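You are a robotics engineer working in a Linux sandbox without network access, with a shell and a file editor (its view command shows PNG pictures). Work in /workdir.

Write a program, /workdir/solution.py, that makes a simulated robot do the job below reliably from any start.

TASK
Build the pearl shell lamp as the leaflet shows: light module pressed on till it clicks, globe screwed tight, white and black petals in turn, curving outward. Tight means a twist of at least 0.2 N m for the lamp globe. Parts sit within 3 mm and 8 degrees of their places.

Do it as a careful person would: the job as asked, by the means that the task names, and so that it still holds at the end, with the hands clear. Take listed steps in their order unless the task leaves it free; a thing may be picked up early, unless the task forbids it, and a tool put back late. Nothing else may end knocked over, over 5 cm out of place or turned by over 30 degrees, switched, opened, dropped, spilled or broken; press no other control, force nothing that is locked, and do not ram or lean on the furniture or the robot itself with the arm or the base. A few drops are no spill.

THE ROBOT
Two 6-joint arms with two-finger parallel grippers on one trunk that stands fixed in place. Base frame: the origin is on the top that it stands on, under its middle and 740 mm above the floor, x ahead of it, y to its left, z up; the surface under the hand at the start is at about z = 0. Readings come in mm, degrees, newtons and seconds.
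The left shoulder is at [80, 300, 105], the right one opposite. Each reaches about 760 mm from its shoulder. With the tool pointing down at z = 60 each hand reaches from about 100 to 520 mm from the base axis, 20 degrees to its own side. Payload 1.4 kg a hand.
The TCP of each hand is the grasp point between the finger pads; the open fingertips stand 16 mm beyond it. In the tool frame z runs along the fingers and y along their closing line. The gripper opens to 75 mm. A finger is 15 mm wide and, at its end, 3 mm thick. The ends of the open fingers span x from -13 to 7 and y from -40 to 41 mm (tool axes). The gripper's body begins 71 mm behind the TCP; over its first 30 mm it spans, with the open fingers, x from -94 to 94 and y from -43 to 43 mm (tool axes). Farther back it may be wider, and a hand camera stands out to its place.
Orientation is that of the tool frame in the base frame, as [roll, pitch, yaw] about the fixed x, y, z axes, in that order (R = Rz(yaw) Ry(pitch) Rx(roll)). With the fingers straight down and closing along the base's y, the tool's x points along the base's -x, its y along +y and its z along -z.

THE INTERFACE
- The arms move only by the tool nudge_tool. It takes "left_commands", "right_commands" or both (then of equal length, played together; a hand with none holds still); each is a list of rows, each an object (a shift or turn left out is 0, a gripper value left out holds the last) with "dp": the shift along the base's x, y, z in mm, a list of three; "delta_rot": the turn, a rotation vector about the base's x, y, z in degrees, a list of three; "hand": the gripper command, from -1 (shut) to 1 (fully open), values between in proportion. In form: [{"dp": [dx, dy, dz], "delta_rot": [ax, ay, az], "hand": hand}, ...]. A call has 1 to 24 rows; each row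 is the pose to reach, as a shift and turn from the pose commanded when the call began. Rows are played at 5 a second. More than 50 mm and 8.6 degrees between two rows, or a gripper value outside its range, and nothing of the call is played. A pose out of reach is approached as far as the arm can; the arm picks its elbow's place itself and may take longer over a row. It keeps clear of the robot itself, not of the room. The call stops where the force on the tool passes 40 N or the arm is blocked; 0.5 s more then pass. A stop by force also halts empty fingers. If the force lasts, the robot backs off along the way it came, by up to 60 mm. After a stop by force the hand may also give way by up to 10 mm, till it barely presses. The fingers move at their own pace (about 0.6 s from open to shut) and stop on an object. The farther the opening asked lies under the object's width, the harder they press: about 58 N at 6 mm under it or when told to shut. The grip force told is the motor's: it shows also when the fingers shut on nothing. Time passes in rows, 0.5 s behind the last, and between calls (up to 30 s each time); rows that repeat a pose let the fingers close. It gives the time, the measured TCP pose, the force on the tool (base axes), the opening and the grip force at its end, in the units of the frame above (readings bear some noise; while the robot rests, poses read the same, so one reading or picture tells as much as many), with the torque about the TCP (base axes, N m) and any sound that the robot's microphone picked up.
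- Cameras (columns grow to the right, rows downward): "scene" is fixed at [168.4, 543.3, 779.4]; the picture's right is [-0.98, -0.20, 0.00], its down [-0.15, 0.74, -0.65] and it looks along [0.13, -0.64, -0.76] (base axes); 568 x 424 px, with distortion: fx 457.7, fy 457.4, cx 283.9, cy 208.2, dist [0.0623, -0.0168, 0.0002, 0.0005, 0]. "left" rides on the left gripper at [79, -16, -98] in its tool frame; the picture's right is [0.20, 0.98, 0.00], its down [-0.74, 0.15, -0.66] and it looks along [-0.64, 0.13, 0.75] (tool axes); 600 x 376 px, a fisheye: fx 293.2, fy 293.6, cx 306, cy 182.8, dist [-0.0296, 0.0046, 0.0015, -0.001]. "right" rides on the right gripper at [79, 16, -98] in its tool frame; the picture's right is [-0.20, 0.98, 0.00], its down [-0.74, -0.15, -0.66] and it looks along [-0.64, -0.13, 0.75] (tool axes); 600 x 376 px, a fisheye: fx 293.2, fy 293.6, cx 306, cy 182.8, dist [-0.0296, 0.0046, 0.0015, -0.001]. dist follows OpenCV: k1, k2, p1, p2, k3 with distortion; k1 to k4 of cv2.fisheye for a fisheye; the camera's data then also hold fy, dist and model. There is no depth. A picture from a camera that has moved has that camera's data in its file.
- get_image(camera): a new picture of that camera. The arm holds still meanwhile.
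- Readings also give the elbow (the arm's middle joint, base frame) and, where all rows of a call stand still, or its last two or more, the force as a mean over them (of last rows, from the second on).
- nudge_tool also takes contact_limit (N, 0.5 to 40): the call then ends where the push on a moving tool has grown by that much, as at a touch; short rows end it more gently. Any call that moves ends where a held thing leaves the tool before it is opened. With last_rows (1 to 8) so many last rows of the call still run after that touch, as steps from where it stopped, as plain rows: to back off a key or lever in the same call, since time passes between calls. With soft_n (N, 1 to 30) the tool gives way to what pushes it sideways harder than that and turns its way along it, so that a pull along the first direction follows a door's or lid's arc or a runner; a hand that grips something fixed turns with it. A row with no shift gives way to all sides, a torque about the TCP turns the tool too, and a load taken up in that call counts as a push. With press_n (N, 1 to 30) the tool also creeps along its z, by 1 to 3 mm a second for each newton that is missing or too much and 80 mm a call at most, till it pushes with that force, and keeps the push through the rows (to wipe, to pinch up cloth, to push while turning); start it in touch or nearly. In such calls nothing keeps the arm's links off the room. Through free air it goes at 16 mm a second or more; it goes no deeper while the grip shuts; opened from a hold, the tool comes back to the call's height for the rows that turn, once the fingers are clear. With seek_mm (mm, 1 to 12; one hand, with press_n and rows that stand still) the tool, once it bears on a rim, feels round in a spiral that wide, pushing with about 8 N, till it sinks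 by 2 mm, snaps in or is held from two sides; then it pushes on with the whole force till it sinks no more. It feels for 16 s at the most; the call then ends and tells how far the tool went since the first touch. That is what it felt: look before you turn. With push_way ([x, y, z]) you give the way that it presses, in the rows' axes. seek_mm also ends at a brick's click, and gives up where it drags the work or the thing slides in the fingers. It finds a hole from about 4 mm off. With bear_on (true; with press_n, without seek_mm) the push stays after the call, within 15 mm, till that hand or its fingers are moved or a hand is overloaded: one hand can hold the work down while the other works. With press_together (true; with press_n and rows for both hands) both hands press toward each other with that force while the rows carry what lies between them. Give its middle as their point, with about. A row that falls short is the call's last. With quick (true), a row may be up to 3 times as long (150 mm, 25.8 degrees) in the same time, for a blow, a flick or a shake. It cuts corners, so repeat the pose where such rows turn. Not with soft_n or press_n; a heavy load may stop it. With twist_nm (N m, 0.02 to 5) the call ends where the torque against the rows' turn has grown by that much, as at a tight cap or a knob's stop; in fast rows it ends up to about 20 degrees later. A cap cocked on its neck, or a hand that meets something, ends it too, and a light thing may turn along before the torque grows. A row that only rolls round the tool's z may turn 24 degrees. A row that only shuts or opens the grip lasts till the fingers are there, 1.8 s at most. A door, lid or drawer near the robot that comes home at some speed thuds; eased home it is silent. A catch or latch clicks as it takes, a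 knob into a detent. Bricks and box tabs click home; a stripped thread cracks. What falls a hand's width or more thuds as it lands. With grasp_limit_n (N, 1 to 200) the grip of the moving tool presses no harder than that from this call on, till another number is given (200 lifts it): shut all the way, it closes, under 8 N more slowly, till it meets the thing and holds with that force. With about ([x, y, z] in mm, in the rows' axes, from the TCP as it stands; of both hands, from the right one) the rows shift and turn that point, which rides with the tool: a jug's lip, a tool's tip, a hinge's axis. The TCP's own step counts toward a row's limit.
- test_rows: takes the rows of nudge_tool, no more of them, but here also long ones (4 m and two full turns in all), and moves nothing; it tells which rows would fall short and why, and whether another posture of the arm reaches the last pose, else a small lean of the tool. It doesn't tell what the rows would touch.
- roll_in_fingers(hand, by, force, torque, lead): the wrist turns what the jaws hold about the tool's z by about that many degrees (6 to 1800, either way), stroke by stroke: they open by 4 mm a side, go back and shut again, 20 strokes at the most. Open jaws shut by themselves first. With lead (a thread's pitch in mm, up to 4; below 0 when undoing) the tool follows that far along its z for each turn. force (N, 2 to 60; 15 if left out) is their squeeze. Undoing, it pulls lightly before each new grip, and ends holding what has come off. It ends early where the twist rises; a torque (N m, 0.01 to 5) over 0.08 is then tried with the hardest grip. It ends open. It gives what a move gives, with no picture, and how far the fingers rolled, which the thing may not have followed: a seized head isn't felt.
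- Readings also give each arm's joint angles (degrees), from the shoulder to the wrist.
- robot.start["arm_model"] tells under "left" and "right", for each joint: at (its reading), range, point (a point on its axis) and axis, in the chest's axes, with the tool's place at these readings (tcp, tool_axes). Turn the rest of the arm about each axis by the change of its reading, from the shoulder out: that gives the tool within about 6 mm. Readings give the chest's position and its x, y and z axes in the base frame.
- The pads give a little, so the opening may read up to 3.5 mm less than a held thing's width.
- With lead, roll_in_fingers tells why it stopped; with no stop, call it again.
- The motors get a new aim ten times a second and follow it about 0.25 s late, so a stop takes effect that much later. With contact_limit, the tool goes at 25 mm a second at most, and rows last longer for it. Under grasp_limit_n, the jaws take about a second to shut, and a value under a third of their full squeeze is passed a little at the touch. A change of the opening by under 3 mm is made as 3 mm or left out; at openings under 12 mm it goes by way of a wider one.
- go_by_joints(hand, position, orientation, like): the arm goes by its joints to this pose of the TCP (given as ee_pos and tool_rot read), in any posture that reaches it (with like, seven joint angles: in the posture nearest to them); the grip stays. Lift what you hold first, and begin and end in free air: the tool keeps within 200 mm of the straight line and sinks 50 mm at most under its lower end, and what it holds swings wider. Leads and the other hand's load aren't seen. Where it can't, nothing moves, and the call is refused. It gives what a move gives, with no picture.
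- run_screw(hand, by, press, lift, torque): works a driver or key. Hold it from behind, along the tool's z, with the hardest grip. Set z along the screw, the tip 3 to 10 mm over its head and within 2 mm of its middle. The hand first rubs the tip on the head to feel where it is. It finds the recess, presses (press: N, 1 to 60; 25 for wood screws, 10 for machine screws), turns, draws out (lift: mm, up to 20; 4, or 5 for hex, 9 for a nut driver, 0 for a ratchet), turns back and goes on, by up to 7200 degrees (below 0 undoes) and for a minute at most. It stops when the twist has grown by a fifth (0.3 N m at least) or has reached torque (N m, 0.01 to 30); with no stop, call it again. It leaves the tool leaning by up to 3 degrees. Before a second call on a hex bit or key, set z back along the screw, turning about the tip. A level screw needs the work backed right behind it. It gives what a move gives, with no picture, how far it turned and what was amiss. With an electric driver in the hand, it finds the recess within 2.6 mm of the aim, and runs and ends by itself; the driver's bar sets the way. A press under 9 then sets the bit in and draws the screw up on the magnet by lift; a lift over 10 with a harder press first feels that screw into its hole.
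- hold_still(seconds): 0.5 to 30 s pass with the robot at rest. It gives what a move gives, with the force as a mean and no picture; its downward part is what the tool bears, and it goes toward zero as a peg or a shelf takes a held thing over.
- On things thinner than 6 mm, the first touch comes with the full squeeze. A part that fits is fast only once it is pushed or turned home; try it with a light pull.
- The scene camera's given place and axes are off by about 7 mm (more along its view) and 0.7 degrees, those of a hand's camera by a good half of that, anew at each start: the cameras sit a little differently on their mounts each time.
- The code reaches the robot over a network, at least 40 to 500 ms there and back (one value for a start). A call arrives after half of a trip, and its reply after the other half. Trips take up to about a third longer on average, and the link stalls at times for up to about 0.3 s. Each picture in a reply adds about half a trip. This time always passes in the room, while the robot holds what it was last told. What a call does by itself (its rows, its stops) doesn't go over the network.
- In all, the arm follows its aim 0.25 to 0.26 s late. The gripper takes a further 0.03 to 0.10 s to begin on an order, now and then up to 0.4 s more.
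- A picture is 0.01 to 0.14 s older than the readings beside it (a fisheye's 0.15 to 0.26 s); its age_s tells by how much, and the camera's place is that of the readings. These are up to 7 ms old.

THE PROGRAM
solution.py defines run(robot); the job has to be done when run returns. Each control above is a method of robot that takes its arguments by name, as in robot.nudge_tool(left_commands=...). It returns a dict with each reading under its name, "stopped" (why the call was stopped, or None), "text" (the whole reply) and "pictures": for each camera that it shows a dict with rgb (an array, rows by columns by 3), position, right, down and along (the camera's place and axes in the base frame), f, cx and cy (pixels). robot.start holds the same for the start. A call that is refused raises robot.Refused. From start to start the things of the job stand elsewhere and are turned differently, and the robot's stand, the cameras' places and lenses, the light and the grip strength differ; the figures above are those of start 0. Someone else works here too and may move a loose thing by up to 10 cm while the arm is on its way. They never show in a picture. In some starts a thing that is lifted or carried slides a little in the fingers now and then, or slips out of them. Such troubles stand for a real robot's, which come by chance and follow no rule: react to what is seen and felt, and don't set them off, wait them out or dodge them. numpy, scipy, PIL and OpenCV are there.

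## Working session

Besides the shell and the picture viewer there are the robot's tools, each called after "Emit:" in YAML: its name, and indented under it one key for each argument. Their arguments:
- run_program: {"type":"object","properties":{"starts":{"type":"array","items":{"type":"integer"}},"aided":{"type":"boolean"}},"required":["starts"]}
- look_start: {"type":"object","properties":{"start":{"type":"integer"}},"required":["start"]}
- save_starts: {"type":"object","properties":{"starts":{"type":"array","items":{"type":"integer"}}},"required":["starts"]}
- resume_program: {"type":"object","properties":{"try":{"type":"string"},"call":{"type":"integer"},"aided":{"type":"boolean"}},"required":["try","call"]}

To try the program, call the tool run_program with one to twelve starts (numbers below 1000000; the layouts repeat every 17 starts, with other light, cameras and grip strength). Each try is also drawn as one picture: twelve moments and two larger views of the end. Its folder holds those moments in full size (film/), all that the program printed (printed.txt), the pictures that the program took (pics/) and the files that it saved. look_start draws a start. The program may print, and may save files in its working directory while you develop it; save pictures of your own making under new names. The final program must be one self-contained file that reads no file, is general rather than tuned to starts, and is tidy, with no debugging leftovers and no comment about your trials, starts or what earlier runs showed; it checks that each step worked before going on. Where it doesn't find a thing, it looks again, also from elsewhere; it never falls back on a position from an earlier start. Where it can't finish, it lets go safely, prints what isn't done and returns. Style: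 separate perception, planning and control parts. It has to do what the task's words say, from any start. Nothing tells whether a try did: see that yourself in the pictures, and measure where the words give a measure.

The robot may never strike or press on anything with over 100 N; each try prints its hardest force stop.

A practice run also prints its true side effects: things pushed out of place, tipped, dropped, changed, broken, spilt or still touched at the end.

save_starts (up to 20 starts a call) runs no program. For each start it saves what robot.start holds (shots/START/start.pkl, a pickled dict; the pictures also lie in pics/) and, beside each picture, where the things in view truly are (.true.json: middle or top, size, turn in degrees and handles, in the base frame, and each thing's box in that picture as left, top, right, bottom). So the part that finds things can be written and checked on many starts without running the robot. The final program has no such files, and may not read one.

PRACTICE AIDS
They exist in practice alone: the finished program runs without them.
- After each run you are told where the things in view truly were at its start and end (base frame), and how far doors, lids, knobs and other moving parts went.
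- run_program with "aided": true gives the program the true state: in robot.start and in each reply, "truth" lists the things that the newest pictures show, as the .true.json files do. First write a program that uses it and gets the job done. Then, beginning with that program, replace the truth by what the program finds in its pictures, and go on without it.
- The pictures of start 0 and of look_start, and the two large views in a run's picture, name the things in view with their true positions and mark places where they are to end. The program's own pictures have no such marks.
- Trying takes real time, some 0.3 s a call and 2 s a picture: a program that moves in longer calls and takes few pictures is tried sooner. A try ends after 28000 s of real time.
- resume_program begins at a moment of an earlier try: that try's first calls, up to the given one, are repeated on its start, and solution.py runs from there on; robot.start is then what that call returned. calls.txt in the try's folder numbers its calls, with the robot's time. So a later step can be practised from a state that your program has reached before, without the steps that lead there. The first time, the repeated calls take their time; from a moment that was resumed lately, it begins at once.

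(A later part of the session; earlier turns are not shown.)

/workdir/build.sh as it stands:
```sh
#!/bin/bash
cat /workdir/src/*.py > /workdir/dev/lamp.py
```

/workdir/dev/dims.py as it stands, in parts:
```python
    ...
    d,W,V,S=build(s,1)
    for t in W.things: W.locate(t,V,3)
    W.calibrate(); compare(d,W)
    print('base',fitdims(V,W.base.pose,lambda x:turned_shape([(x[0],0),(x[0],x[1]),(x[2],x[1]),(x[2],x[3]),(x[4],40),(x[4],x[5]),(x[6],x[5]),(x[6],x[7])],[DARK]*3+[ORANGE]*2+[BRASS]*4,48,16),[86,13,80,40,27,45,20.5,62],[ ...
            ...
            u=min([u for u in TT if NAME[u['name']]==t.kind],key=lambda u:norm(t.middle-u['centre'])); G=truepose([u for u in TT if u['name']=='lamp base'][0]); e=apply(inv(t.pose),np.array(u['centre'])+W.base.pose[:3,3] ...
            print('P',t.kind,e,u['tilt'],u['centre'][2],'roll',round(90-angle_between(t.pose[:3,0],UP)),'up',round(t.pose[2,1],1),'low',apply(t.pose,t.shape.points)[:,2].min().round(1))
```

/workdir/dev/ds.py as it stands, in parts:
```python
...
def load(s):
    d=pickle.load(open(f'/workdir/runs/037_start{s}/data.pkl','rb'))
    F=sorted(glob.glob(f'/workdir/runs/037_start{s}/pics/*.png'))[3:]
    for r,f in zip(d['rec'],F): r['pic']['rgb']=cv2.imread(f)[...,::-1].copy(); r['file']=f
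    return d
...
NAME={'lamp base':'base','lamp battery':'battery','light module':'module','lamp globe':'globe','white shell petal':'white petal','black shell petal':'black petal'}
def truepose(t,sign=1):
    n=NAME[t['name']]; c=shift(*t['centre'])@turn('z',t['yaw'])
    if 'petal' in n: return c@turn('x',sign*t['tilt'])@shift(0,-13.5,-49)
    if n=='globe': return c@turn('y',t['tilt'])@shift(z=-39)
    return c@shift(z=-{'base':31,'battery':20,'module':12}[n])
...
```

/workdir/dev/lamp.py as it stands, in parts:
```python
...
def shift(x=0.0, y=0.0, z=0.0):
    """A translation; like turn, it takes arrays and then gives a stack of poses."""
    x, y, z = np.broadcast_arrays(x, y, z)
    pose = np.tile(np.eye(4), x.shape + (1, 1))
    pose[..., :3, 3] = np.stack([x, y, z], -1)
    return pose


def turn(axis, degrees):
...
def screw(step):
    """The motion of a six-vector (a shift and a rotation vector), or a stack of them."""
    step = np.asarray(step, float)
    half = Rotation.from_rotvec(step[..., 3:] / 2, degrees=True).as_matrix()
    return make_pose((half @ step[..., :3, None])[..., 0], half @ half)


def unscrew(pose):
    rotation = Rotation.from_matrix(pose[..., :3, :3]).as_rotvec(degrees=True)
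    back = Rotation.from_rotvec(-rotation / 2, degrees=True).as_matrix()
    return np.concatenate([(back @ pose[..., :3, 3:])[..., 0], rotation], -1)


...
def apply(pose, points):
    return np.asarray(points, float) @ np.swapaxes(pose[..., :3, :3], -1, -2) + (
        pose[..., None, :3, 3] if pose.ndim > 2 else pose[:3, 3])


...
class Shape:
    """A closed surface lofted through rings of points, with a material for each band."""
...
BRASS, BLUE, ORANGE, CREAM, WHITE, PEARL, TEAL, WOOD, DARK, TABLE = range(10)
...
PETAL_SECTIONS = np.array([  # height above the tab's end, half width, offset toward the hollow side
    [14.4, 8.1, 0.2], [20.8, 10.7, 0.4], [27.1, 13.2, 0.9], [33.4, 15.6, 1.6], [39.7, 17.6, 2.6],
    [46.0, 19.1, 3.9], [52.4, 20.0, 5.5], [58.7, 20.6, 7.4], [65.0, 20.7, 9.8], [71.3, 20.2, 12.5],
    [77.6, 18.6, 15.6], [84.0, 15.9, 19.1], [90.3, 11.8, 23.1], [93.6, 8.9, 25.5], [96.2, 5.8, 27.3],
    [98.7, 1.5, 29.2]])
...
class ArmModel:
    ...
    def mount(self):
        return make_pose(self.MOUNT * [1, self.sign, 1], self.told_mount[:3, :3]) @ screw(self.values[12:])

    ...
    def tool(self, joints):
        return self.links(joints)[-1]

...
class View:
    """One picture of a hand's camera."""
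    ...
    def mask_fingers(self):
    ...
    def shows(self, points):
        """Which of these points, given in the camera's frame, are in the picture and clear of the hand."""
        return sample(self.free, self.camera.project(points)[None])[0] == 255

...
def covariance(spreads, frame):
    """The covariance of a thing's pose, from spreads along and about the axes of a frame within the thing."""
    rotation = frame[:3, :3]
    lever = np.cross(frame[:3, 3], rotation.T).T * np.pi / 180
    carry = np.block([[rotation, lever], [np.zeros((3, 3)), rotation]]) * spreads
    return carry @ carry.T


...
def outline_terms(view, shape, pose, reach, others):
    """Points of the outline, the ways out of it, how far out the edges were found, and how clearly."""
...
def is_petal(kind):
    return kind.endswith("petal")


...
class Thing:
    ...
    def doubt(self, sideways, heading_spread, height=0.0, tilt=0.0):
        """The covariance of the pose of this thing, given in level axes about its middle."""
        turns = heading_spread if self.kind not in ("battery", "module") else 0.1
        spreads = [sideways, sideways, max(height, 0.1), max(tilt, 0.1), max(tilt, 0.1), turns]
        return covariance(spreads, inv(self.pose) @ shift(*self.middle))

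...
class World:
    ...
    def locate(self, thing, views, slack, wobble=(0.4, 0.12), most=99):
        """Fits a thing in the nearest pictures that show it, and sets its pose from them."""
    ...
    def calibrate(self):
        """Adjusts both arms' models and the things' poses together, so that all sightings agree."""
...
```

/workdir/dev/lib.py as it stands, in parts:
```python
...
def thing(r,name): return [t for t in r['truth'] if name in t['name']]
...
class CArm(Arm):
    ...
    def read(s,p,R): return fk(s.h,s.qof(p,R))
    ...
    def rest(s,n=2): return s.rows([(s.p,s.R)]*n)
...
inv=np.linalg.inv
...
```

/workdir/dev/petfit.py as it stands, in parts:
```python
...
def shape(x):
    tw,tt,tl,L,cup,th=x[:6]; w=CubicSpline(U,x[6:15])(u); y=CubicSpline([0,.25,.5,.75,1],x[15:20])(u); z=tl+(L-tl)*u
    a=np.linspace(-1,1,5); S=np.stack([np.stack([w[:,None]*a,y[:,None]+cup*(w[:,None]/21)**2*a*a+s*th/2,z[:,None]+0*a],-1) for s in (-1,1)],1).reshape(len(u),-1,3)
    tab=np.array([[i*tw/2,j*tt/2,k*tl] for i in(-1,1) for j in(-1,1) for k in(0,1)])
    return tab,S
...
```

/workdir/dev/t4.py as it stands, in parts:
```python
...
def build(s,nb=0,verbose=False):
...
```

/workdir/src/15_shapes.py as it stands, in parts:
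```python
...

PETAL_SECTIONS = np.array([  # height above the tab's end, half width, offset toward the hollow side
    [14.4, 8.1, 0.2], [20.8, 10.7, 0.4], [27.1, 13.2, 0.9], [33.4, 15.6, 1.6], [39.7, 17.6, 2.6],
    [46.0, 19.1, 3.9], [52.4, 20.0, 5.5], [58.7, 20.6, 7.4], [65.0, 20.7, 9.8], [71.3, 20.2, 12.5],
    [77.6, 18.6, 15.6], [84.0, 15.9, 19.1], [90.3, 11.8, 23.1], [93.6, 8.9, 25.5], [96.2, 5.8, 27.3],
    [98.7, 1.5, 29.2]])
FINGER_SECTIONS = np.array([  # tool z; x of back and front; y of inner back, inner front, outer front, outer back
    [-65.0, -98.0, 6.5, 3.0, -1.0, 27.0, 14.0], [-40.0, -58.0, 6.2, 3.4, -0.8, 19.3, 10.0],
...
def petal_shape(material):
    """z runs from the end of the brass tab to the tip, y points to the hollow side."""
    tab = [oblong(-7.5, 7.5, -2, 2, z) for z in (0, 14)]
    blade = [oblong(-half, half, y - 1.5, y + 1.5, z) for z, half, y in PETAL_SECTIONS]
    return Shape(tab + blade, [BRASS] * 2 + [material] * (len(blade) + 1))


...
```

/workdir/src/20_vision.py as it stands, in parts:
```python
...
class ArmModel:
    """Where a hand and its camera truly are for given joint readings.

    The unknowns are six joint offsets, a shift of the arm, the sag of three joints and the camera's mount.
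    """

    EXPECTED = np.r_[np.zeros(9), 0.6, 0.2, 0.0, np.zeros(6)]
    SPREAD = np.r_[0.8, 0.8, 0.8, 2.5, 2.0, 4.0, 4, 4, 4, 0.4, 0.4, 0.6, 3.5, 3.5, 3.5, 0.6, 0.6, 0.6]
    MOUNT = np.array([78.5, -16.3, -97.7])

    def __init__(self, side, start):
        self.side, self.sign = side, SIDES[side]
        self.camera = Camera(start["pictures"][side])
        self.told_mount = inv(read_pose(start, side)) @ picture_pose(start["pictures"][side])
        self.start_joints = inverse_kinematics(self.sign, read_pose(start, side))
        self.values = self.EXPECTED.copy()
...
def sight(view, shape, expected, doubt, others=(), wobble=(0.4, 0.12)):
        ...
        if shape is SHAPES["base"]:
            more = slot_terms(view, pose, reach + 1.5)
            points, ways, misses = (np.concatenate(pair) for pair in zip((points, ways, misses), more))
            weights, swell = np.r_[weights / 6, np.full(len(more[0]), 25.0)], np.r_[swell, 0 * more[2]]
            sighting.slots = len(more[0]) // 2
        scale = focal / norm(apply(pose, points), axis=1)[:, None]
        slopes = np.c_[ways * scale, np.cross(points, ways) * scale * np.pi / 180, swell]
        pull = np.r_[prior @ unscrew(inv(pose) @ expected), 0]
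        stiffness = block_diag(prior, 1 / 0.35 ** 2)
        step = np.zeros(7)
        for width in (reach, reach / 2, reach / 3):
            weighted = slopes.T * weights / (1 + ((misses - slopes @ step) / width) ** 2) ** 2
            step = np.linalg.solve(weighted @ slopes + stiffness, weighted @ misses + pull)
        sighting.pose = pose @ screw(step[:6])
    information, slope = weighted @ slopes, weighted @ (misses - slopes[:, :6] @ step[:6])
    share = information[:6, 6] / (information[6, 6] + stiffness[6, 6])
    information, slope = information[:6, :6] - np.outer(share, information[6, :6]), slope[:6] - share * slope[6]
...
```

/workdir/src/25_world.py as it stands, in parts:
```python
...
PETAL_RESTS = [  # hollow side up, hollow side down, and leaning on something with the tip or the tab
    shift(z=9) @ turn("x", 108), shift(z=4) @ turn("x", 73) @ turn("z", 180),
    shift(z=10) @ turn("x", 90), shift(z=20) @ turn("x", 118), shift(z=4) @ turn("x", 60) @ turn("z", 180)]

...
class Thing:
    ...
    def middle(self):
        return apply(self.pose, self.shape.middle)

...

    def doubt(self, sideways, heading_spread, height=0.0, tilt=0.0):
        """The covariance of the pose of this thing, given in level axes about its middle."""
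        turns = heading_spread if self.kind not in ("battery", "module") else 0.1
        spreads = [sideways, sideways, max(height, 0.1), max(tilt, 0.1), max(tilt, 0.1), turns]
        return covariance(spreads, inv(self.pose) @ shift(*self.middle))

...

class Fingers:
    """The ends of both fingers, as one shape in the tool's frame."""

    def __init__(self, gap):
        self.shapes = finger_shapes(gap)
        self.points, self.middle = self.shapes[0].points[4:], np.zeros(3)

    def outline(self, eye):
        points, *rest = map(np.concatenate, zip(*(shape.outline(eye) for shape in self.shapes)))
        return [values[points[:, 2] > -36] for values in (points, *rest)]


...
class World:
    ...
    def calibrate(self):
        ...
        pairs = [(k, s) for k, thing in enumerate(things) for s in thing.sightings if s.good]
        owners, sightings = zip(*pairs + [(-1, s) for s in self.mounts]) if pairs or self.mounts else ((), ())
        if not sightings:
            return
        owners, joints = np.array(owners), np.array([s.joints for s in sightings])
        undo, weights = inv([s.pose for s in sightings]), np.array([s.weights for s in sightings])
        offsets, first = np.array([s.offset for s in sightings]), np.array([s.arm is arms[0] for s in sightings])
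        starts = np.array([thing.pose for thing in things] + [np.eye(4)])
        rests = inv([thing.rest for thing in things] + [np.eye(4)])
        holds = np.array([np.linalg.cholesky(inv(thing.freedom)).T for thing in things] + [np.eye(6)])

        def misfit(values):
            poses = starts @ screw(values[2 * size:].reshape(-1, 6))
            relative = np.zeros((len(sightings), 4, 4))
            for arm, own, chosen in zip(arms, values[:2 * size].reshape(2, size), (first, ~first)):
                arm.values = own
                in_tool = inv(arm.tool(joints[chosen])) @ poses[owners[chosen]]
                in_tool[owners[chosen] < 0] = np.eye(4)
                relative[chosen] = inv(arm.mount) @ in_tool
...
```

View /workdir/view/a.png

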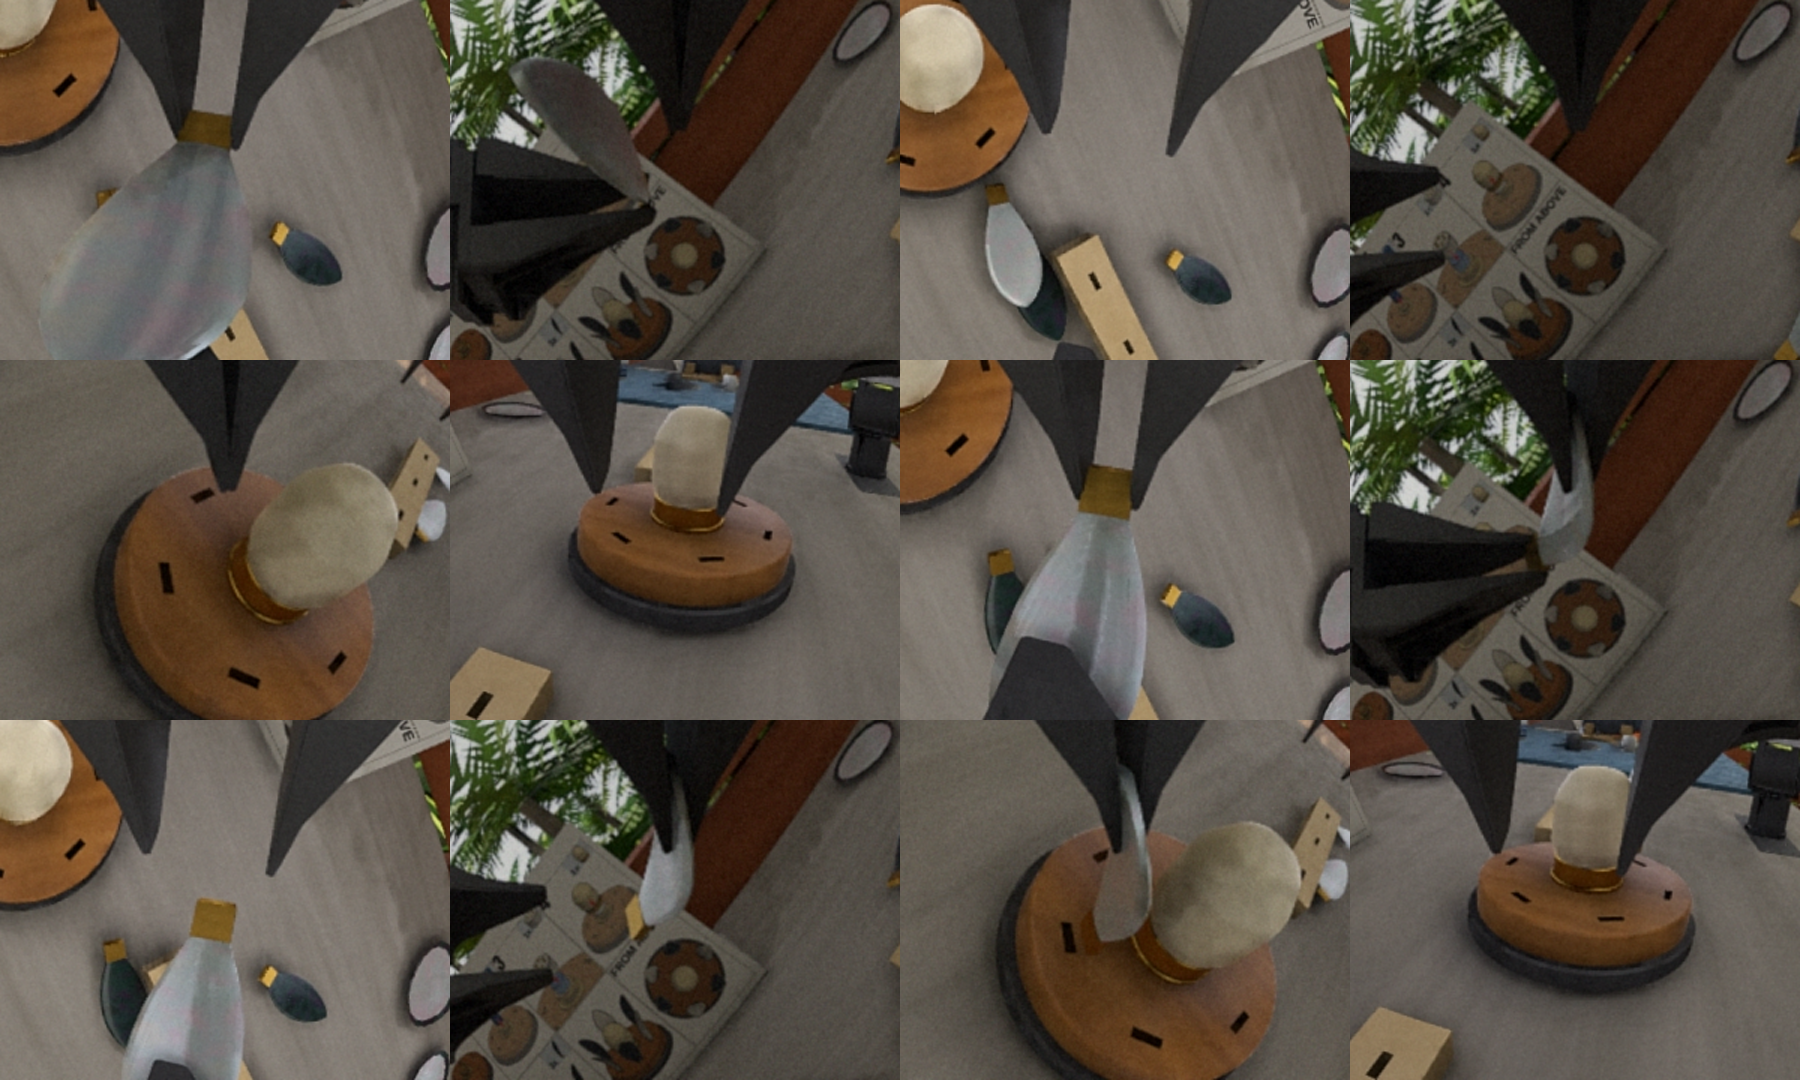

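```bash
cd /workdir/dev; cat > anch.py <<'E'
# truth-anchored calibration of the data set; caches arms' values and things
from t4 import *
for s in map(int,sys.argv[1:]):
    d,W,V,S=build(s,1); TT=[]
    for r in d['rec'][:20]: TT+=[t for t in r['truth'] if t['name'] in NAME and not any(u['name']==t['name'] and u['centre']==t['centre'] for u in TT)]
    keep=W.all('rack')
    for u in TT:
        k=NAME[u['name']]
        if 'petal' in k and (u['tilt'],u['centre'][2])!=(108,10): continue
        if s==112 and k=='battery': continue
        t=Thing(k,truepose(u)); t.fixed=True; keep.append(t)
    Thing.freedom=property(lambda t:t.doubt(.4,.4,.4,.5 if is_petal(t.kind) else .1) if hasattr(t,'fixed') else (t.doubt(100,60,6,15) if is_petal(t.kind) else t.doubt(100,60,.2,.1)))
    W.things=keep
    for slack in (7,4,3):
        for t in W.things: W.locate(t,V,slack)
        W.calibrate()
    chi={}
    for t in W.things:
        for x in t.sightings:
            if x.good: chi.setdefault(t.kind,[]).append(norm(x.weights@unscrew(inv(x.arm.tool(x.joints)@x.arm.mount@x.pose)@t.pose)-x.offset))
    print('  chi',{k:round(float(np.median(v)),1) for k,v in chi.items()})
    for a in W.arms.values(): print('   ',a.values)
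    pickle.dump(W,open(f'/tmp/anch{s}.pkl','wb'))
E
export OMP_NUM_THREADS=1 OPENBLAS_NUM_THREADS=1; (python anch.py 102 103 104 105 106 107 > /tmp/a.txt 2>&1 & python anch.py 108 109 110 111 112 113 > /tmp/b.txt 2>&1; wait); cat /tmp/a.txt /tmp/b.txt | grep -v mount
```

```text
  chi {'rack': 1.7, 'base': 2.5, 'battery': 1.9, 'white petal': 3.3, 'black petal': 6.3, 'module': 1.2, 'globe': 15.6}
    [ 0.7  0.1  0.2  2.3  2.2  4.   2.4  0.9  2.2  1.2  0.1  0.9 -0.8 -3.3  0.4 -0.3  0.3  0.1]
    [-0.7  0.1 -0.4  0.9 -2.6  0.6  3.3 -0.5  3.6  0.7  0.8  0.   3.7 -0.6 -7.3 -0.5  0.6 -0.4]
  chi {'rack': 2.0, 'base': 2.5, 'battery': 1.8, 'white petal': 2.6, 'black petal': 3.4, 'module': 1.3, 'globe': 24.8}
    [-0.2 -0.2 -0.7 -1.2  0.3 -6.5  4.7  1.3  4.6  0.7  1.4 -0.3 -0.7  0.9 -1.2 -0.3  0.1  0.2]
    [ 0.3 -0.4 -0.1 -0.   1.6 -4.   1.  -1.   4.3  1.   0.4 -0.  -6.8 -2.5  6.4 -0.2  0.2  0.3]
  chi {'rack': 1.8, 'base': 2.5, 'battery': 1.9, 'white petal': 2.2, 'black petal': 2.8, 'module': 1.5, 'globe': 2.2}
    [ 0.3 -0.4 -0.4 -1.2  0.9  1.2  3.2  0.2  4.7  1.2  0.9  0.   0.1  0.7 -7.4 -0.4  0.  -0.1]
    [ 0.3 -0.  -0.3  2.5  1.  -1.3  2.3 -1.3  2.5  0.9  0.5  0.5 -2.7  1.5 -2.8 -0.2  0.4  0. ]
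  chi {'rack': 1.8, 'base': 2.3, 'battery': 1.9, 'white petal': 2.3, 'black petal': 3.0, 'module': 1.4, 'globe': 22.6}
    [-0.5 -0.3 -0.3  2.9 -1.  -0.2  0.9  0.5  3.6  0.7  0.8  0.3  1.5 -1.7 -1.4 -0.5  0.1 -0.2]
    [-0.1  0.1 -1.1  1.  -0.   1.9  2.5 -0.7  3.6  0.6  0.9 -0.3 -5.6  1.3  1.2 -0.3  0.  -0.2]
  chi {'rack': 2.0, 'base': 3.1, 'battery': 2.6, 'white petal': 2.3, 'black petal': 3.4, 'module': 1.6, 'globe': 11.4}
    [-0.2  0.3 -0.5 -1.2 -0.9 -2.3  5.3  0.8  2.9  0.4  1.2  0.1 -2.6 -3.9 -9.7 -0.3 -0.1  0.4]
    [-0.8  0.4 -0.6 -0.8 -3.2  4.5  5.2  0.1  3.4  0.8  0.9  0.4  2.3 -4.3  3.  -0.5  0.1  0.4]
  chi {'rack': 1.9, 'base': 3.0, 'battery': 2.4, 'white petal': 2.9, 'black petal': 3.8, 'module': 1.6, 'globe': 15.4}
    [-0.4 -0.1 -0.4  3.6 -1.   3.6  2.1  2.1  3.7  0.6  0.8 -0.2  1.5 -2.3 -1.3 -0.9  0.6  0. ]
    [-0.3  0.2 -0.5  4.2 -0.6 -7.1  2.5 -1.6  1.2  0.6  0.8  0.2  3.5 -2.2  8.5 -0.3 -0.   0.1]
  chi {'rack': 1.8, 'base': 2.4, 'battery': 1.7, 'white petal': 2.6, 'black petal': 3.0, 'module': 1.3, 'globe': 3.1}
    [ 0.3 -0.2 -0.4  0.7  1.4 -1.6  1.2  1.   3.   1.   0.4  0.4  1.6  1.9  5.3 -0.2 -0.   0.1]
    [ 0.3 -0.6 -0.1 -2.   1.6  2.8  2.1 -0.1  4.   1.   0.7 -0.3 -3.3  4.1 -4.6 -0.5  0.3 -0.3]
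  chi {'rack': 2.0, 'base': 2.5, 'battery': 1.7, 'white petal': 2.2, 'black petal': 3.3, 'module': 1.7, 'globe': 2.2}
    [-0.  -0.5 -0.4  1.5  0.   0.   0.7  0.6  3.2  0.7  0.7  0.1 -0.3 -0.2  5.9 -0.4 -0.4  0.4]
    [ 0.4 -0.2 -1.4 -1.3  0.9 -1.8  2.1  0.2  6.   0.9  1.1 -0.1  4.  -0.   1.8 -0.4  0.3 -0.1]
  chi {'rack': 2.0, 'base': 2.6, 'battery': 1.8, 'white petal': 2.3, 'black petal': 2.8, 'module': 1.1, 'globe': 3.8}
    [ 0.1 -0.2 -0.7 -0.3  0.3  0.4 -0.  -0.5  2.   0.9  0.2  0.1  0.6  2.8 -3.3 -0.4 -0.2  0.5]
    [-0.2 -0.3  0.2  0.9 -0.2 -2.6  0.5 -0.3  4.   0.9  0.5  0.3  3.3  1.1  1.1 -0.2  0.2 -0.5]
  chi {'rack': 2.3, 'base': 2.4, 'battery': 2.0, 'white petal': 2.6, 'black petal': 3.0, 'module': 1.6, 'globe': 25.4}
    [-0.4 -0.5 -0.9 -4.5 -0.6  4.4  2.9  0.4  5.9  1.   1.2 -0.3  4.7 -1.8  4.3 -0.   0.1  0.3]
    [ 1.   0.   0.2  2.3  1.8  1.7  2.9 -0.1  2.1  0.8  0.4  0.4  4.8  1.3  7.3 -0.3 -0.1  0.1]
  chi {'rack': 1.9, 'base': 2.6, 'white petal': 2.5, 'black petal': 3.0, 'module': 1.4}
    [ 0.4 -0.1 -0.6  0.4  1.   2.1  3.2 -0.2  3.9  0.9  1.   0.3  0.  -2.   3.3 -0.5 -0.   0.3]
    [-0.1 -0.3 -0.3  2.3  0.6 -2.6  1.5 -1.3  4.   1.1  0.5  0.2  0.8  2.8 -1.6 -0.5 -0.2  0. ]
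  chi {'rack': 1.7, 'base': 3.0, 'battery': 1.3, 'white petal': 2.2, 'black petal': 2.7, 'module': 1.5, 'globe': 5.0}
    [-0.  -0.2  0.3  1.1  0.5 -0.6  0.8  2.1  1.8  1.2  0.3 -0.1  0.3  2.8 -1.2  0.   0.2  0.3]
    [ 0.2 -0.1 -1.3 -2.5  1.4  0.   2.9 -1.5  4.9  0.8  1.2 -0.1  6.3 -5.9 -6.3  0.   0.5 -0. ]
```

```bash
cd /workdir/dev; cat > petdim.py <<'E'
from t4 import *
from scipy.spatial import cKDTree
import lamp
np.set_printoptions(precision=2)
ZS=PETAL_SECTIONS[:,0].copy(); KN=np.array([14,28,46,65,80,92,98.7])
def make(x,mat=PEARL):
    w=PETAL_SECTIONS[:,1]+np.interp(ZS,KN,x[:7]); y=PETAL_SECTIONS[:,2]+np.interp(ZS,KN,x[7:14]); z=ZS+np.interp(ZS,[14,50,85,98.7],[x[17],0,x[21],x[18]]); th=1.5+x[19]; cup=x[20]*(w/20)**2
    tab=[[(-7.5-x[14],-2-x[15],zz),(0,-2-x[15],zz),(7.5+x[14],-2-x[15],zz),(7.5+x[14],2+x[15],zz),(0,2+x[15],zz),(-7.5-x[14],2+x[15],zz)] for zz in (x[16],14+x[17])]
    bl=[[(-a,b-th,c),(0,b-th-u,c),(a,b-th,c),(a,b+th,c),(0,b+th-u,c),(-a,b+th,c)] for a,b,c,u in zip(w,y,z,cup)]
    return Shape(tab+bl,[BRASS]*2+[mat]*(len(bl)+1),spacing=9)
D=[]
for s in range(102,114):
    d=load(s); W=pickle.load(open(f'/tmp/anch{s}.pkl','rb')); V=[View(W.arms[r['h']],r['pic'],r['gap']) for r in d['rec']]
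    for v in V: v.mask_fingers(); v.P=v.pose
    for t in W.things:
        if is_petal(t.kind): D.append((t,[v for v in V if norm(v.P[:3,3]-t.middle)<330 and v.shows(apply(inv(v.P)@t.rest,t.shape.points)).mean()>.9]))
x=np.zeros(22); g=np.zeros(6); x[20]=.01
for it,reach in enumerate((4,3,2.5,2.5,2.5)):
    A=np.zeros((31,31)); b=np.zeros(31); SH={m:(make(x,m),[make(x+.002*e,m) for e in np.eye(22)]) for m in (PEARL,TEAL)}; al=[]
    for t,V in D:
        mat=PEARL if 'white' in t.kind else TEAL; sh,sh2=SH[mat]; tr=cKDTree(sh.edge_points); rows=[]
        for k,v in enumerate(V):
            rel=inv(v.P)@t.rest@screw(g); o=outline_terms(v,sh,rel,reach+2,())
            if o is None: continue
            p,w,m,c,share,_=o; sc=293/norm(apply(rel,p),axis=1)[:,None]; i=tr.query(p)[1]; br=(p[:,2]<14.05+x[17])
            J=np.c_[np.array([((s.edge_points[i]-p)*w).sum(1)/.002 if len(s.edge_points)==len(sh.edge_points) else 0*m for s in sh2]).T*sc,w*sc,np.cross(p,w)/57.3*sc,br,~br*(mat==PEARL),~br*(mat==TEAL)]
            N=(w@rel[:3,:3].T); F=np.c_[J,N]; P=np.diag(np.r_[np.zeros(31),[1/.8**2]*3]); wt=c/.5**2
            for q in range(3):
                e=np.linalg.solve((N.T*wt)@N+P[31:,31:],(N.T*wt)@m); wt=c/.5**2/(1+((m-N@e)/(reach/2.5))**2)
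            H=(F.T*wt)@F+P; h=(F.T*wt)@m; K=H[:31,31:]@inv(H[31:,31:]); A+=H[:31,:31]-K@H[31:,:31]; b+=h[:31]-K@h[31:]; al.append(abs(m-N@e)[c>.5])
    sig=np.r_[[.3]*22,1e-3,1e-3,1e-3,1e-3,1e-3,1e-3,[.3]*3]; sig[22:28]=[.01,.3,.3,.3,.01,.01]; sig[7]=.01; sig[16]=.3
    st=np.linalg.solve(A+np.diag(1/sig**2),b-np.r_[x,g,0,0,0]/sig**2); x+=st[:22]; g+=st[22:28]
    print(np.median(np.concatenate(al)),'w',x[:7],'y',x[7:14],'tab',x[14:18],'tip,th,cup,z85',x[18:],'g',g,'swell',st[28:])
E
time python petdim.py
```

```text
0.5433160912992847 w [-0.51  0.41  0.11  0.25 -0.17 -0.43  0.07] y [-0.   -0.24 -0.27 -0.17  0.11  0.43  0.22] tab [ 0.02  0.41 -0.08  1.28] tip,th,cup,z85 [-0.76 -1.03 -0.01  0.38] g [-0.    0.99  0.7   0.65 -0.02  0.01] swell [-0.11  0.03 -0.35]
0.3170072781021456 w [-0.24  0.21 -0.05  0.08 -0.27 -0.49  0.03] y [ 0.   -0.47 -0.43 -0.43 -0.07  0.27  0.19] tab [ 0.22  0.53 -0.15  1.62] tip,th,cup,z85 [-0.93 -1.35 -0.01  0.14] g [-0.    1.3   0.61  0.75 -0.02  0.01] swell [-0.23  0.34 -0.02]
0.31512299467876437 w [-0.14  0.21 -0.03  0.08 -0.29 -0.52  0.02] y [ 0.   -0.54 -0.5  -0.48 -0.12  0.29  0.18] tab [ 0.3   0.55 -0.29  1.65] tip,th,cup,z85 [-0.94 -1.43 -0.01  0.15] g [-0.    1.4   0.62  0.77 -0.02  0.  ] swell [-0.23  0.31 -0.03]
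0.318485221900668 w [-0.1   0.22 -0.02  0.1  -0.27 -0.49  0.01] y [ 0.   -0.52 -0.52 -0.5  -0.14  0.31  0.22] tab [ 0.35  0.58 -0.33  1.7 ] tip,th,cup,z85 [-0.93 -1.46 -0.01  0.12] g [-0.    1.43  0.6   0.79 -0.02  0.  ] swell [-0.25  0.32 -0.03]
0.32328694276963943 w [-0.1   0.2  -0.03  0.1  -0.27 -0.48  0.02] y [ 0.   -0.53 -0.52 -0.49 -0.15  0.31  0.23] tab [ 0.37  0.58 -0.34  1.71] tip,th,cup,z85 [-0.93 -1.47 -0.01  0.11] g [-0.    1.43  0.59  0.81 -0.02  0.  ] swell [-0.25  0.33 -0.02]
real	0m7.728s
user	0m7.725s
sys	0m0.383s
```

```bash
cd /workdir; python - <<'E'
s=open('src/15_shapes.py').read()
a=s.index('PETAL_SECTIONS = '); b=s.index('FINGER_SECTIONS = ')
s=s[:a]+'''PETAL_SECTIONS = np.array([  # height above the tab's end, half width, offset toward the hollow side
    [16.2, 8.2, 0.1], [22.3, 11.0, 0.2], [28.3, 13.6, 0.4], [34.4, 15.9, 1.1], [40.4, 17.8, 2.1],
    [46.4, 19.2, 3.4], [52.6, 20.2, 5.0], [59.0, 20.8, 6.9], [65.3, 20.9, 9.3], [71.6, 20.3, 12.2],
    [77.9, 18.5, 15.4], [84.4, 15.7, 19.1], [90.3, 11.5, 23.3], [93.3, 8.7, 25.8], [95.7, 5.8, 27.6],
    [98.1, 1.6, 29.4]])
'''+s[b:]
a=s.index('    tab = [oblong'); b=s.index('    return Shape(tab')
s=s[:a]+'''    def ring(z, half, y, edge, middle):
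        return [(-half, y - edge, z), (0, y - middle, z), (half, y - edge, z),
                (half, y + edge, z), (0, y + middle, z), (-half, y + edge, z)]

    tab = [ring(z, 7.7, 0, 2.4, 2.4) for z in (0, 15.8)]
    blade = [ring(z, half, y, 0.3, min(1.7, half / 2)) for z, half, y in PETAL_SECTIONS]
'''+s[b:]
open('src/15_shapes.py','w').write(s)
s=open('src/20_vision.py').read()
s=s.replace("EXPECTED = np.r_[np.zeros(9), 0.6, 0.2, 0.0, np.zeros(6)]","EXPECTED = np.r_[0, -0.1, -0.45, 0, 0, 0, 2.3, 0, 3.5, 0.85, 0.75, 0.1, 0, 0, 0, -0.3, 0.1, 0]")
s=s.replace("SPREAD = np.r_[0.8, 0.8, 0.8, 2.5, 2.0, 4.0, 4, 4, 4, 0.4, 0.4, 0.6, 3.5, 3.5, 3.5, 0.6, 0.6, 0.6]","SPREAD = np.r_[0.5, 0.4, 0.5, 2.5, 1.8, 3.5, 1.8, 1.5, 1.5, 0.25, 0.35, 0.3, 4, 4, 4, 0.3, 0.3, 0.3]")
s=s.replace("stiffness = block_diag(prior, 1 / 0.35 ** 2)","stiffness = block_diag(prior, 1 / 0.45 ** 2)")
open('src/20_vision.py','w').write(s)
E
./build.sh; cd dev; sed -i 's/^    print(.base.,fitdims.*$//' dims.py; sed -i 's/d,W,V,S=build(s,1)/d,W,V,S=build(s,0)/; s/^    for t in W.things: W.locate(t,V,3)$//; s/W.calibrate(); compare/compare/' dims.py; sed -i "s/print('P',t.kind,e,/print('P',t.kind,e,'tab',t.pose[2,3].round(1),'tilt',angle_between(t.pose[:3,2],UP).round(1),/" dims.py; export OMP_NUM_THREADS=1 OPENBLAS_NUM_THREADS=1; (python dims.py 103 105 107 > /tmp/a.txt 2>&1 & python dims.py 102 106 113 > /tmp/b.txt 2>&1; wait); cat /tmp/a.txt /tmp/b.txt | sed 's/np.float64//g' | grep -v mount | sort
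```

```text
   gauge [ 0.1 -0.3  0.2]  ba:0.6(8.7/12) gl:0.9(3.7/5) ba:1.5(6.0/6) mo:0.9(4.9/5) wh:1.3/2(7.0/8) wh:3.1/1(4.7/7) wh:1.2/1(2.7/5) bl:0.7/1(5.1/7) bl:1.9/1(4.2/5) bl:4.2/1(6.1/8)  racks [((6.2), 9), ((6.3), 9)]
   gauge [ 0.4  2.1 -0.4]  ba:1.6(4.2/7) gl:0.4(9.9/12) ba:0.8(5.1/6) mo:3.6(6.7/7) wh:1.1/-0(7.0/10) wh:1.4/1(8.5/11) wh:3.7/-0(5.7/7) bl:6.5/2(5.1/7) bl:1.5/2(3.5/6) bl:4.0/-1(2.3/7)  racks [((7.1), 10), ((4.4), 8)]
   gauge [ 0.9  4.  -0.6]  ba:0.6(6.0/9) gl:1.7(3.3/6) ba:1.3(10.0/11) mo:2.1(4.7/5) wh:2.0/1(5.3/6) wh:1.8/0(5.2/8) wh:3.6/0(2.7/3) bl:2.6/2(4.7/7) bl:5.7/-1(4.9/6) bl:2.4/2(3.7/6)  racks [((8.4), 12), ((3.8), 8)]
   gauge [-0.6 -0.2 -0. ]  ba:0.7(8.3/12) gl:0.7(3.3/5) ba:1.5(5.9/6) mo:1.2(8.2/9) wh:1.2/1(6.1/7) wh:1.7/0(6.0/8) wh:4.0/0(4.2/6) bl:1.1/1(6.0/8) bl:1.5/1(4.0/5) bl:1.9/1(4.4/6)  racks [((6.9), 11), ((5.2), 9)]
   gauge [-1.6  1.1 -0.3]  ba:0.7(3.8/6) gl:0.6(11.1/13) ba:2.3(5.9/6) mo:1.8(5.7/8) wh:0.9/0(7.1/8) wh:1.1/1(4.6/8) wh:4.2/2(1.4/6) bl:2.6/1(7.1/9) bl:1.3/1(5.4/6) bl:1.1/1(5.5/8)  racks [((8.3), 10), ((4.8), 7)]
   gauge [-1.6 -0.   0. ]  ba:0.4(7.5/12) gl:0.2(5.0/7) ba:1.8(5.2/6) mo:2.3(11.0/13) wh:1.2/0(7.8/11) wh:2.3/1(4.9/6) wh:1.5/0(4.8/7) bl:1.4/1(5.4/6) bl:2.4/1(6.5/10) bl:1.5/1(3.1/4)  racks [((5.5), 8), ((5.6), 8)]
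P black petal [ 0.1 12.4 46.7] tab 13.2 tilt 108.9 108 10.0 roll 2 up 0.9 low -1.0
P black petal [ 0.4 15.5 48. ] tab 10.6 tilt 108.8 108 10.0 roll 0 up 0.9 low -3.4
P black petal [ 0.6 13.2 48.2] tab 12.8 tilt 108.8 108 10.0 roll -1 up 0.9 low -1.2
P black petal [ 0.7 12.4 47.8] tab 14.1 tilt 109.4 108 10.0 roll -2 up 0.9 low -0.5
P black petal [ 0.7 16.3 46.6] tab 10.0 tilt 109.4 108 10.0 roll 0 up 0.9 low -4.7
P black petal [ 0.9 12.6 49.1] tab 14.3 tilt 109.2 108 10.0 roll 1 up 0.9 low -0.1
P black petal [ 1.8 13.5 47.2] tab 12.8 tilt 109.4 108 10.0 roll 0 up 0.9 low -1.8
P black petal [ 2.3 13.3 47.9] tab 13.6 tilt 109.7 108 10.0 roll 2 up 0.9 low -1.4
P black petal [ 2.9 15.  48.1] tab 12.4 tilt 110.4 108 10.0 roll 12 up 0.9 low -6.6
P black petal [ 3.6  9.  44.6] tab -1.8 tilt 73.9 75 2.0 roll 1 up -1.0 low -4.3
P black petal [-0.1 12.1 48.3] tab 14.2 tilt 109.1 108 10.0 roll 0 up 0.9 low -0.2
P black petal [-0.2 13.2 47.7] tab 12.9 tilt 108.9 108 10.0 roll 0 up 0.9 low -1.3
P black petal [-0.5 17.3 50.5] tab -3.2 tilt 87.5 89 16.0 roll 4 up 1.0 low -6.1
P black petal [-0.9 12.5 47.4] tab 13.6 tilt 108.9 108 10.0 roll -2 up 0.9 low -0.6
P black petal [-1.1 12.3 48.7] tab 14.0 tilt 108.8 108 10.0 roll 0 up 0.9 low -0.1
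P black petal [-1.2 14.7 46.6] tab 4.0 tilt 93.4 91 16.0 roll -10 up 1.0 low -0.6
P black petal [-1.9 19.1 45.9] tab 7.5 tilt 109.5 108 10.0 roll -3 up 0.9 low -7.4
P black petal [-3.  14.5 47.9] tab 11.9 tilt 108.9 108 10.0 roll -2 up 0.9 low -2.3
P white petal [ 0.1 14.8 48.1] tab 11.0 tilt 108.4 108 10.0 roll 1 up 0.9 low -2.6
P white petal [ 0.2 11.3 48.9] tab 14.9 tilt 108.8 108 10.0 roll 1 up 0.9 low 0.9
P white petal [ 0.3 14.  47.8] tab 11.6 tilt 108.2 108 10.0 roll -2 up 0.9 low -2.0
P white petal [ 0.4 11.1 45. ] tab 13.5 tilt 108.1 108 10.0 roll -2 up 0.9 low 0.1
P white petal [ 0.4 12.5 50. ] tab 14.6 tilt 109.3 108 10.0 roll 3 up 0.9 low -0.0
P white petal [ 0.7 12.1 48.6] tab 14.2 tilt 108.9 108 10.0 roll 1 up 0.9 low -0.0
P white petal [ 0.7 13.5 48.5] tab 12.5 tilt 108.3 108 10.0 roll 2 up 0.9 low -1.1
P white petal [ 1.  11.7 49.8] tab 15.4 tilt 109.3 108 10.0 roll -1 up 0.9 low 0.8
P white petal [ 1.9 11.6 47.6] tab 14.0 tilt 108.5 108 10.0 roll -1 up 0.9 low 0.2
P white petal [ 2.3 13.8 47.5] tab 12.5 tilt 109.0 108 10.0 roll 1 up 0.9 low -1.7
P white petal [-0.6 14.9 45.4] tab 10.1 tilt 108.3 108 10.0 roll 3 up 0.9 low -3.5
P white petal [-0.9 12.1 48.5] tab 13.8 tilt 108.4 108 10.0 roll -3 up 0.9 low 0.0
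P white petal [-1.1  9.7 47.3] tab 15.6 tilt 108.3 108 10.0 roll 0 up 0.9 low 2.0
P white petal [-1.5 13.8 49. ] tab 13.4 tilt 109.4 108 10.0 roll -1 up 0.9 low -1.3
P white petal [-1.6 10.1 51.5] tab 18.1 tilt 109.7 108 10.0 roll 1 up 0.9 low 3.0
P white petal [-1.6 13.1 48. ] tab 13.7 tilt 109.7 108 10.0 roll 2 up 0.9 low -1.3
P white petal [-1.8  9.4 47.4] tab 15.7 tilt 107.9 108 10.0 roll -1 up 1.0 low 2.5
P white petal [-2.4 13.9 47.9] tab 11.3 tilt 107.6 108 10.0 roll -2 up 1.0 low -1.6
```

```bash
cd /workdir; python - <<'E'
s=open('src/25_world.py').read()
a=s.index('    def doubt(self'); b=s.index('class Fingers')
s=s[:a]+'''    def doubt(self, sideways, heading_spread, height=0.0, tilt=0.0, pivot=None):
        """The covariance of the pose of this thing, given in level axes about its middle."""
        turns = heading_spread if self.kind not in ("battery", "module") else 0.1
        spreads = [sideways, sideways, max(height, 0.1), max(tilt, 0.1), max(tilt, 0.1), turns]
        return covariance(spreads, inv(self.pose) @ shift(*(self.middle if pivot is None else pivot)))

    def resting(self):
        """The pose in which the thing would rest, and the inverse covariance of its own about that.

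        A petal may lean on something at any angle, but mostly touches the table somewhere.
        """
        if not is_petal(self.kind):
            return self.rest, inv(self.doubt(100, 60, 0.2, 0.1))
        points = apply(self.pose, self.shape.points)
        lowest = points[points[:, 2].argmin()]
        if lowest[2] > 6:
            return self.rest, inv(self.doubt(100, 60, 8, 15))
        return shift(z=-lowest[2]) @ self.pose, inv(self.doubt(100, 60, 0.7, 8, lowest))

    def settle(self):
        """Moves the pose to where the sightings agree best."""
        sightings = [s for s in self.sightings if s.good]
        places = [s.arm.tool(s.joints) @ s.arm.mount @ s.pose for s in sightings]
        for width in (1e3, 8, 4, 4) if sightings else ():
            rest, information = self.resting()
            slope = information @ unscrew(inv(self.pose) @ rest)
            for sighting, error in zip(sightings, unscrew(inv(places) @ self.pose)):
                miss = sighting.offset - sighting.weights @ error
                weighted = sighting.weights.T / (1 + miss @ miss / width ** 2)
                information, slope = information + weighted @ sighting.weights, slope + weighted @ miss
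            self.pose = self.pose @ screw(np.linalg.solve(information, slope))


'''+s[b:]
s=s.replace('''        rests = inv([thing.rest for thing in things] + [np.eye(4)])
        holds = np.array([np.linalg.cholesky(inv(thing.freedom)).T for thing in things] + [np.eye(6)])
''','''        rests, holds = zip(*[thing.resting() for thing in things], (np.eye(4), np.eye(6)))
        rests, holds = inv(rests), np.linalg.cholesky(holds).swapaxes(1, 2)
''')
s=s.replace('''shift(z=9) @ turn("x", 108), shift(z=4) @ turn("x", 73) @ turn("z", 180),
    shift(z=10) @ turn("x", 90), shift(z=20) @ turn("x", 118), shift(z=4) @ turn("x", 60) @ turn("z", 180)]''','''shift(z=14) @ turn("x", 109), shift(z=2.5) @ turn("x", 74) @ turn("z", 180),
    shift(z=2.5) @ turn("x", 90), shift(z=22) @ turn("x", 119), shift(z=2.5) @ turn("x", 62) @ turn("z", 180)]''')
open('src/25_world.py','w').write(s)
E
./build.sh; cd dev; sed -i "s/for r in d\['rec'\]\[:20\]:/for r in d['rec']:/" t4.py; rm -f ../view/a.png; python t4.py 111 | sed 's/np.float64//g'; python -c "
from ds import *
for t in load(111)['things']: print(t['name'],t['centre'],t['tilt'])"
```

```text
  second pass ['module']
111 mount [(0.99), (0.99), (0.97), (0.9), (0.93), (0.99), (0.98), (0.97)] base views [4, 2] t [1.  1.  9.9 2.5] missing ['module']
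   gauge [-1.3 -2.7  0.7]  ba:1.2(5.4/8) gl:0.8(4.6/6) ba:1.0(5.7/6) wh:1.5/1(3.8/6) wh:2.4/1(3.1/4) wh:2.2/-0(3.4/6) bl:0.8/1(9.6/13) bl:1.8/0(5.5/7) bl:0.9/-1(5.9/8)  racks [((8.2), 10), ((3.1), 6)]
    [ 0.2 -0.5 -0.6 -4.7 -0.6  4.5  2.8 -0.3  3.7  1.2  0.7 -0.4  4.6 -2.1  4.5 -0.2 -0.1  0.2]
    [ 0.6 -0.3 -0.5  3.   1.8  2.1  1.8  0.3  3.5  0.9  0.7  0.2  4.6  0.8  7.6 -0.6  0.1  0.2]
lamp base [379.0, 136.0, 31.0] 0
lamp battery [180.0, -17.0, 20.0] 0
white shell petal [297.0, 377.0, 10.0] 108
white shell petal [405.0, 559.0, 10.0] 108
white shell petal [164.0, 97.0, 10.0] 108
black shell petal [298.0, -55.0, 2.0] 75
black shell petal [366.0, -303.0, 10.0] 108
black shell petal [473.0, -88.0, 10.0] 108
light module [466.0, 316.0, 12.0] 0
lamp globe [238.0, -136.0, 29.0] 90
leaflet [636.0, 368.0, 133.0] 0
polished half shell [610.0, -400.0, 6.0] 0
polished half shell [670.0, -250.0, 6.0] 0
chipped propeller [456.0, -834.0, 26.0] 0
new propeller [296.0, -984.0, 26.0] 0
marine grease tub [690.0, -950.0, 40.0] 0
gear oil bottle [710.0, -1070.0, 96.0] 0
```

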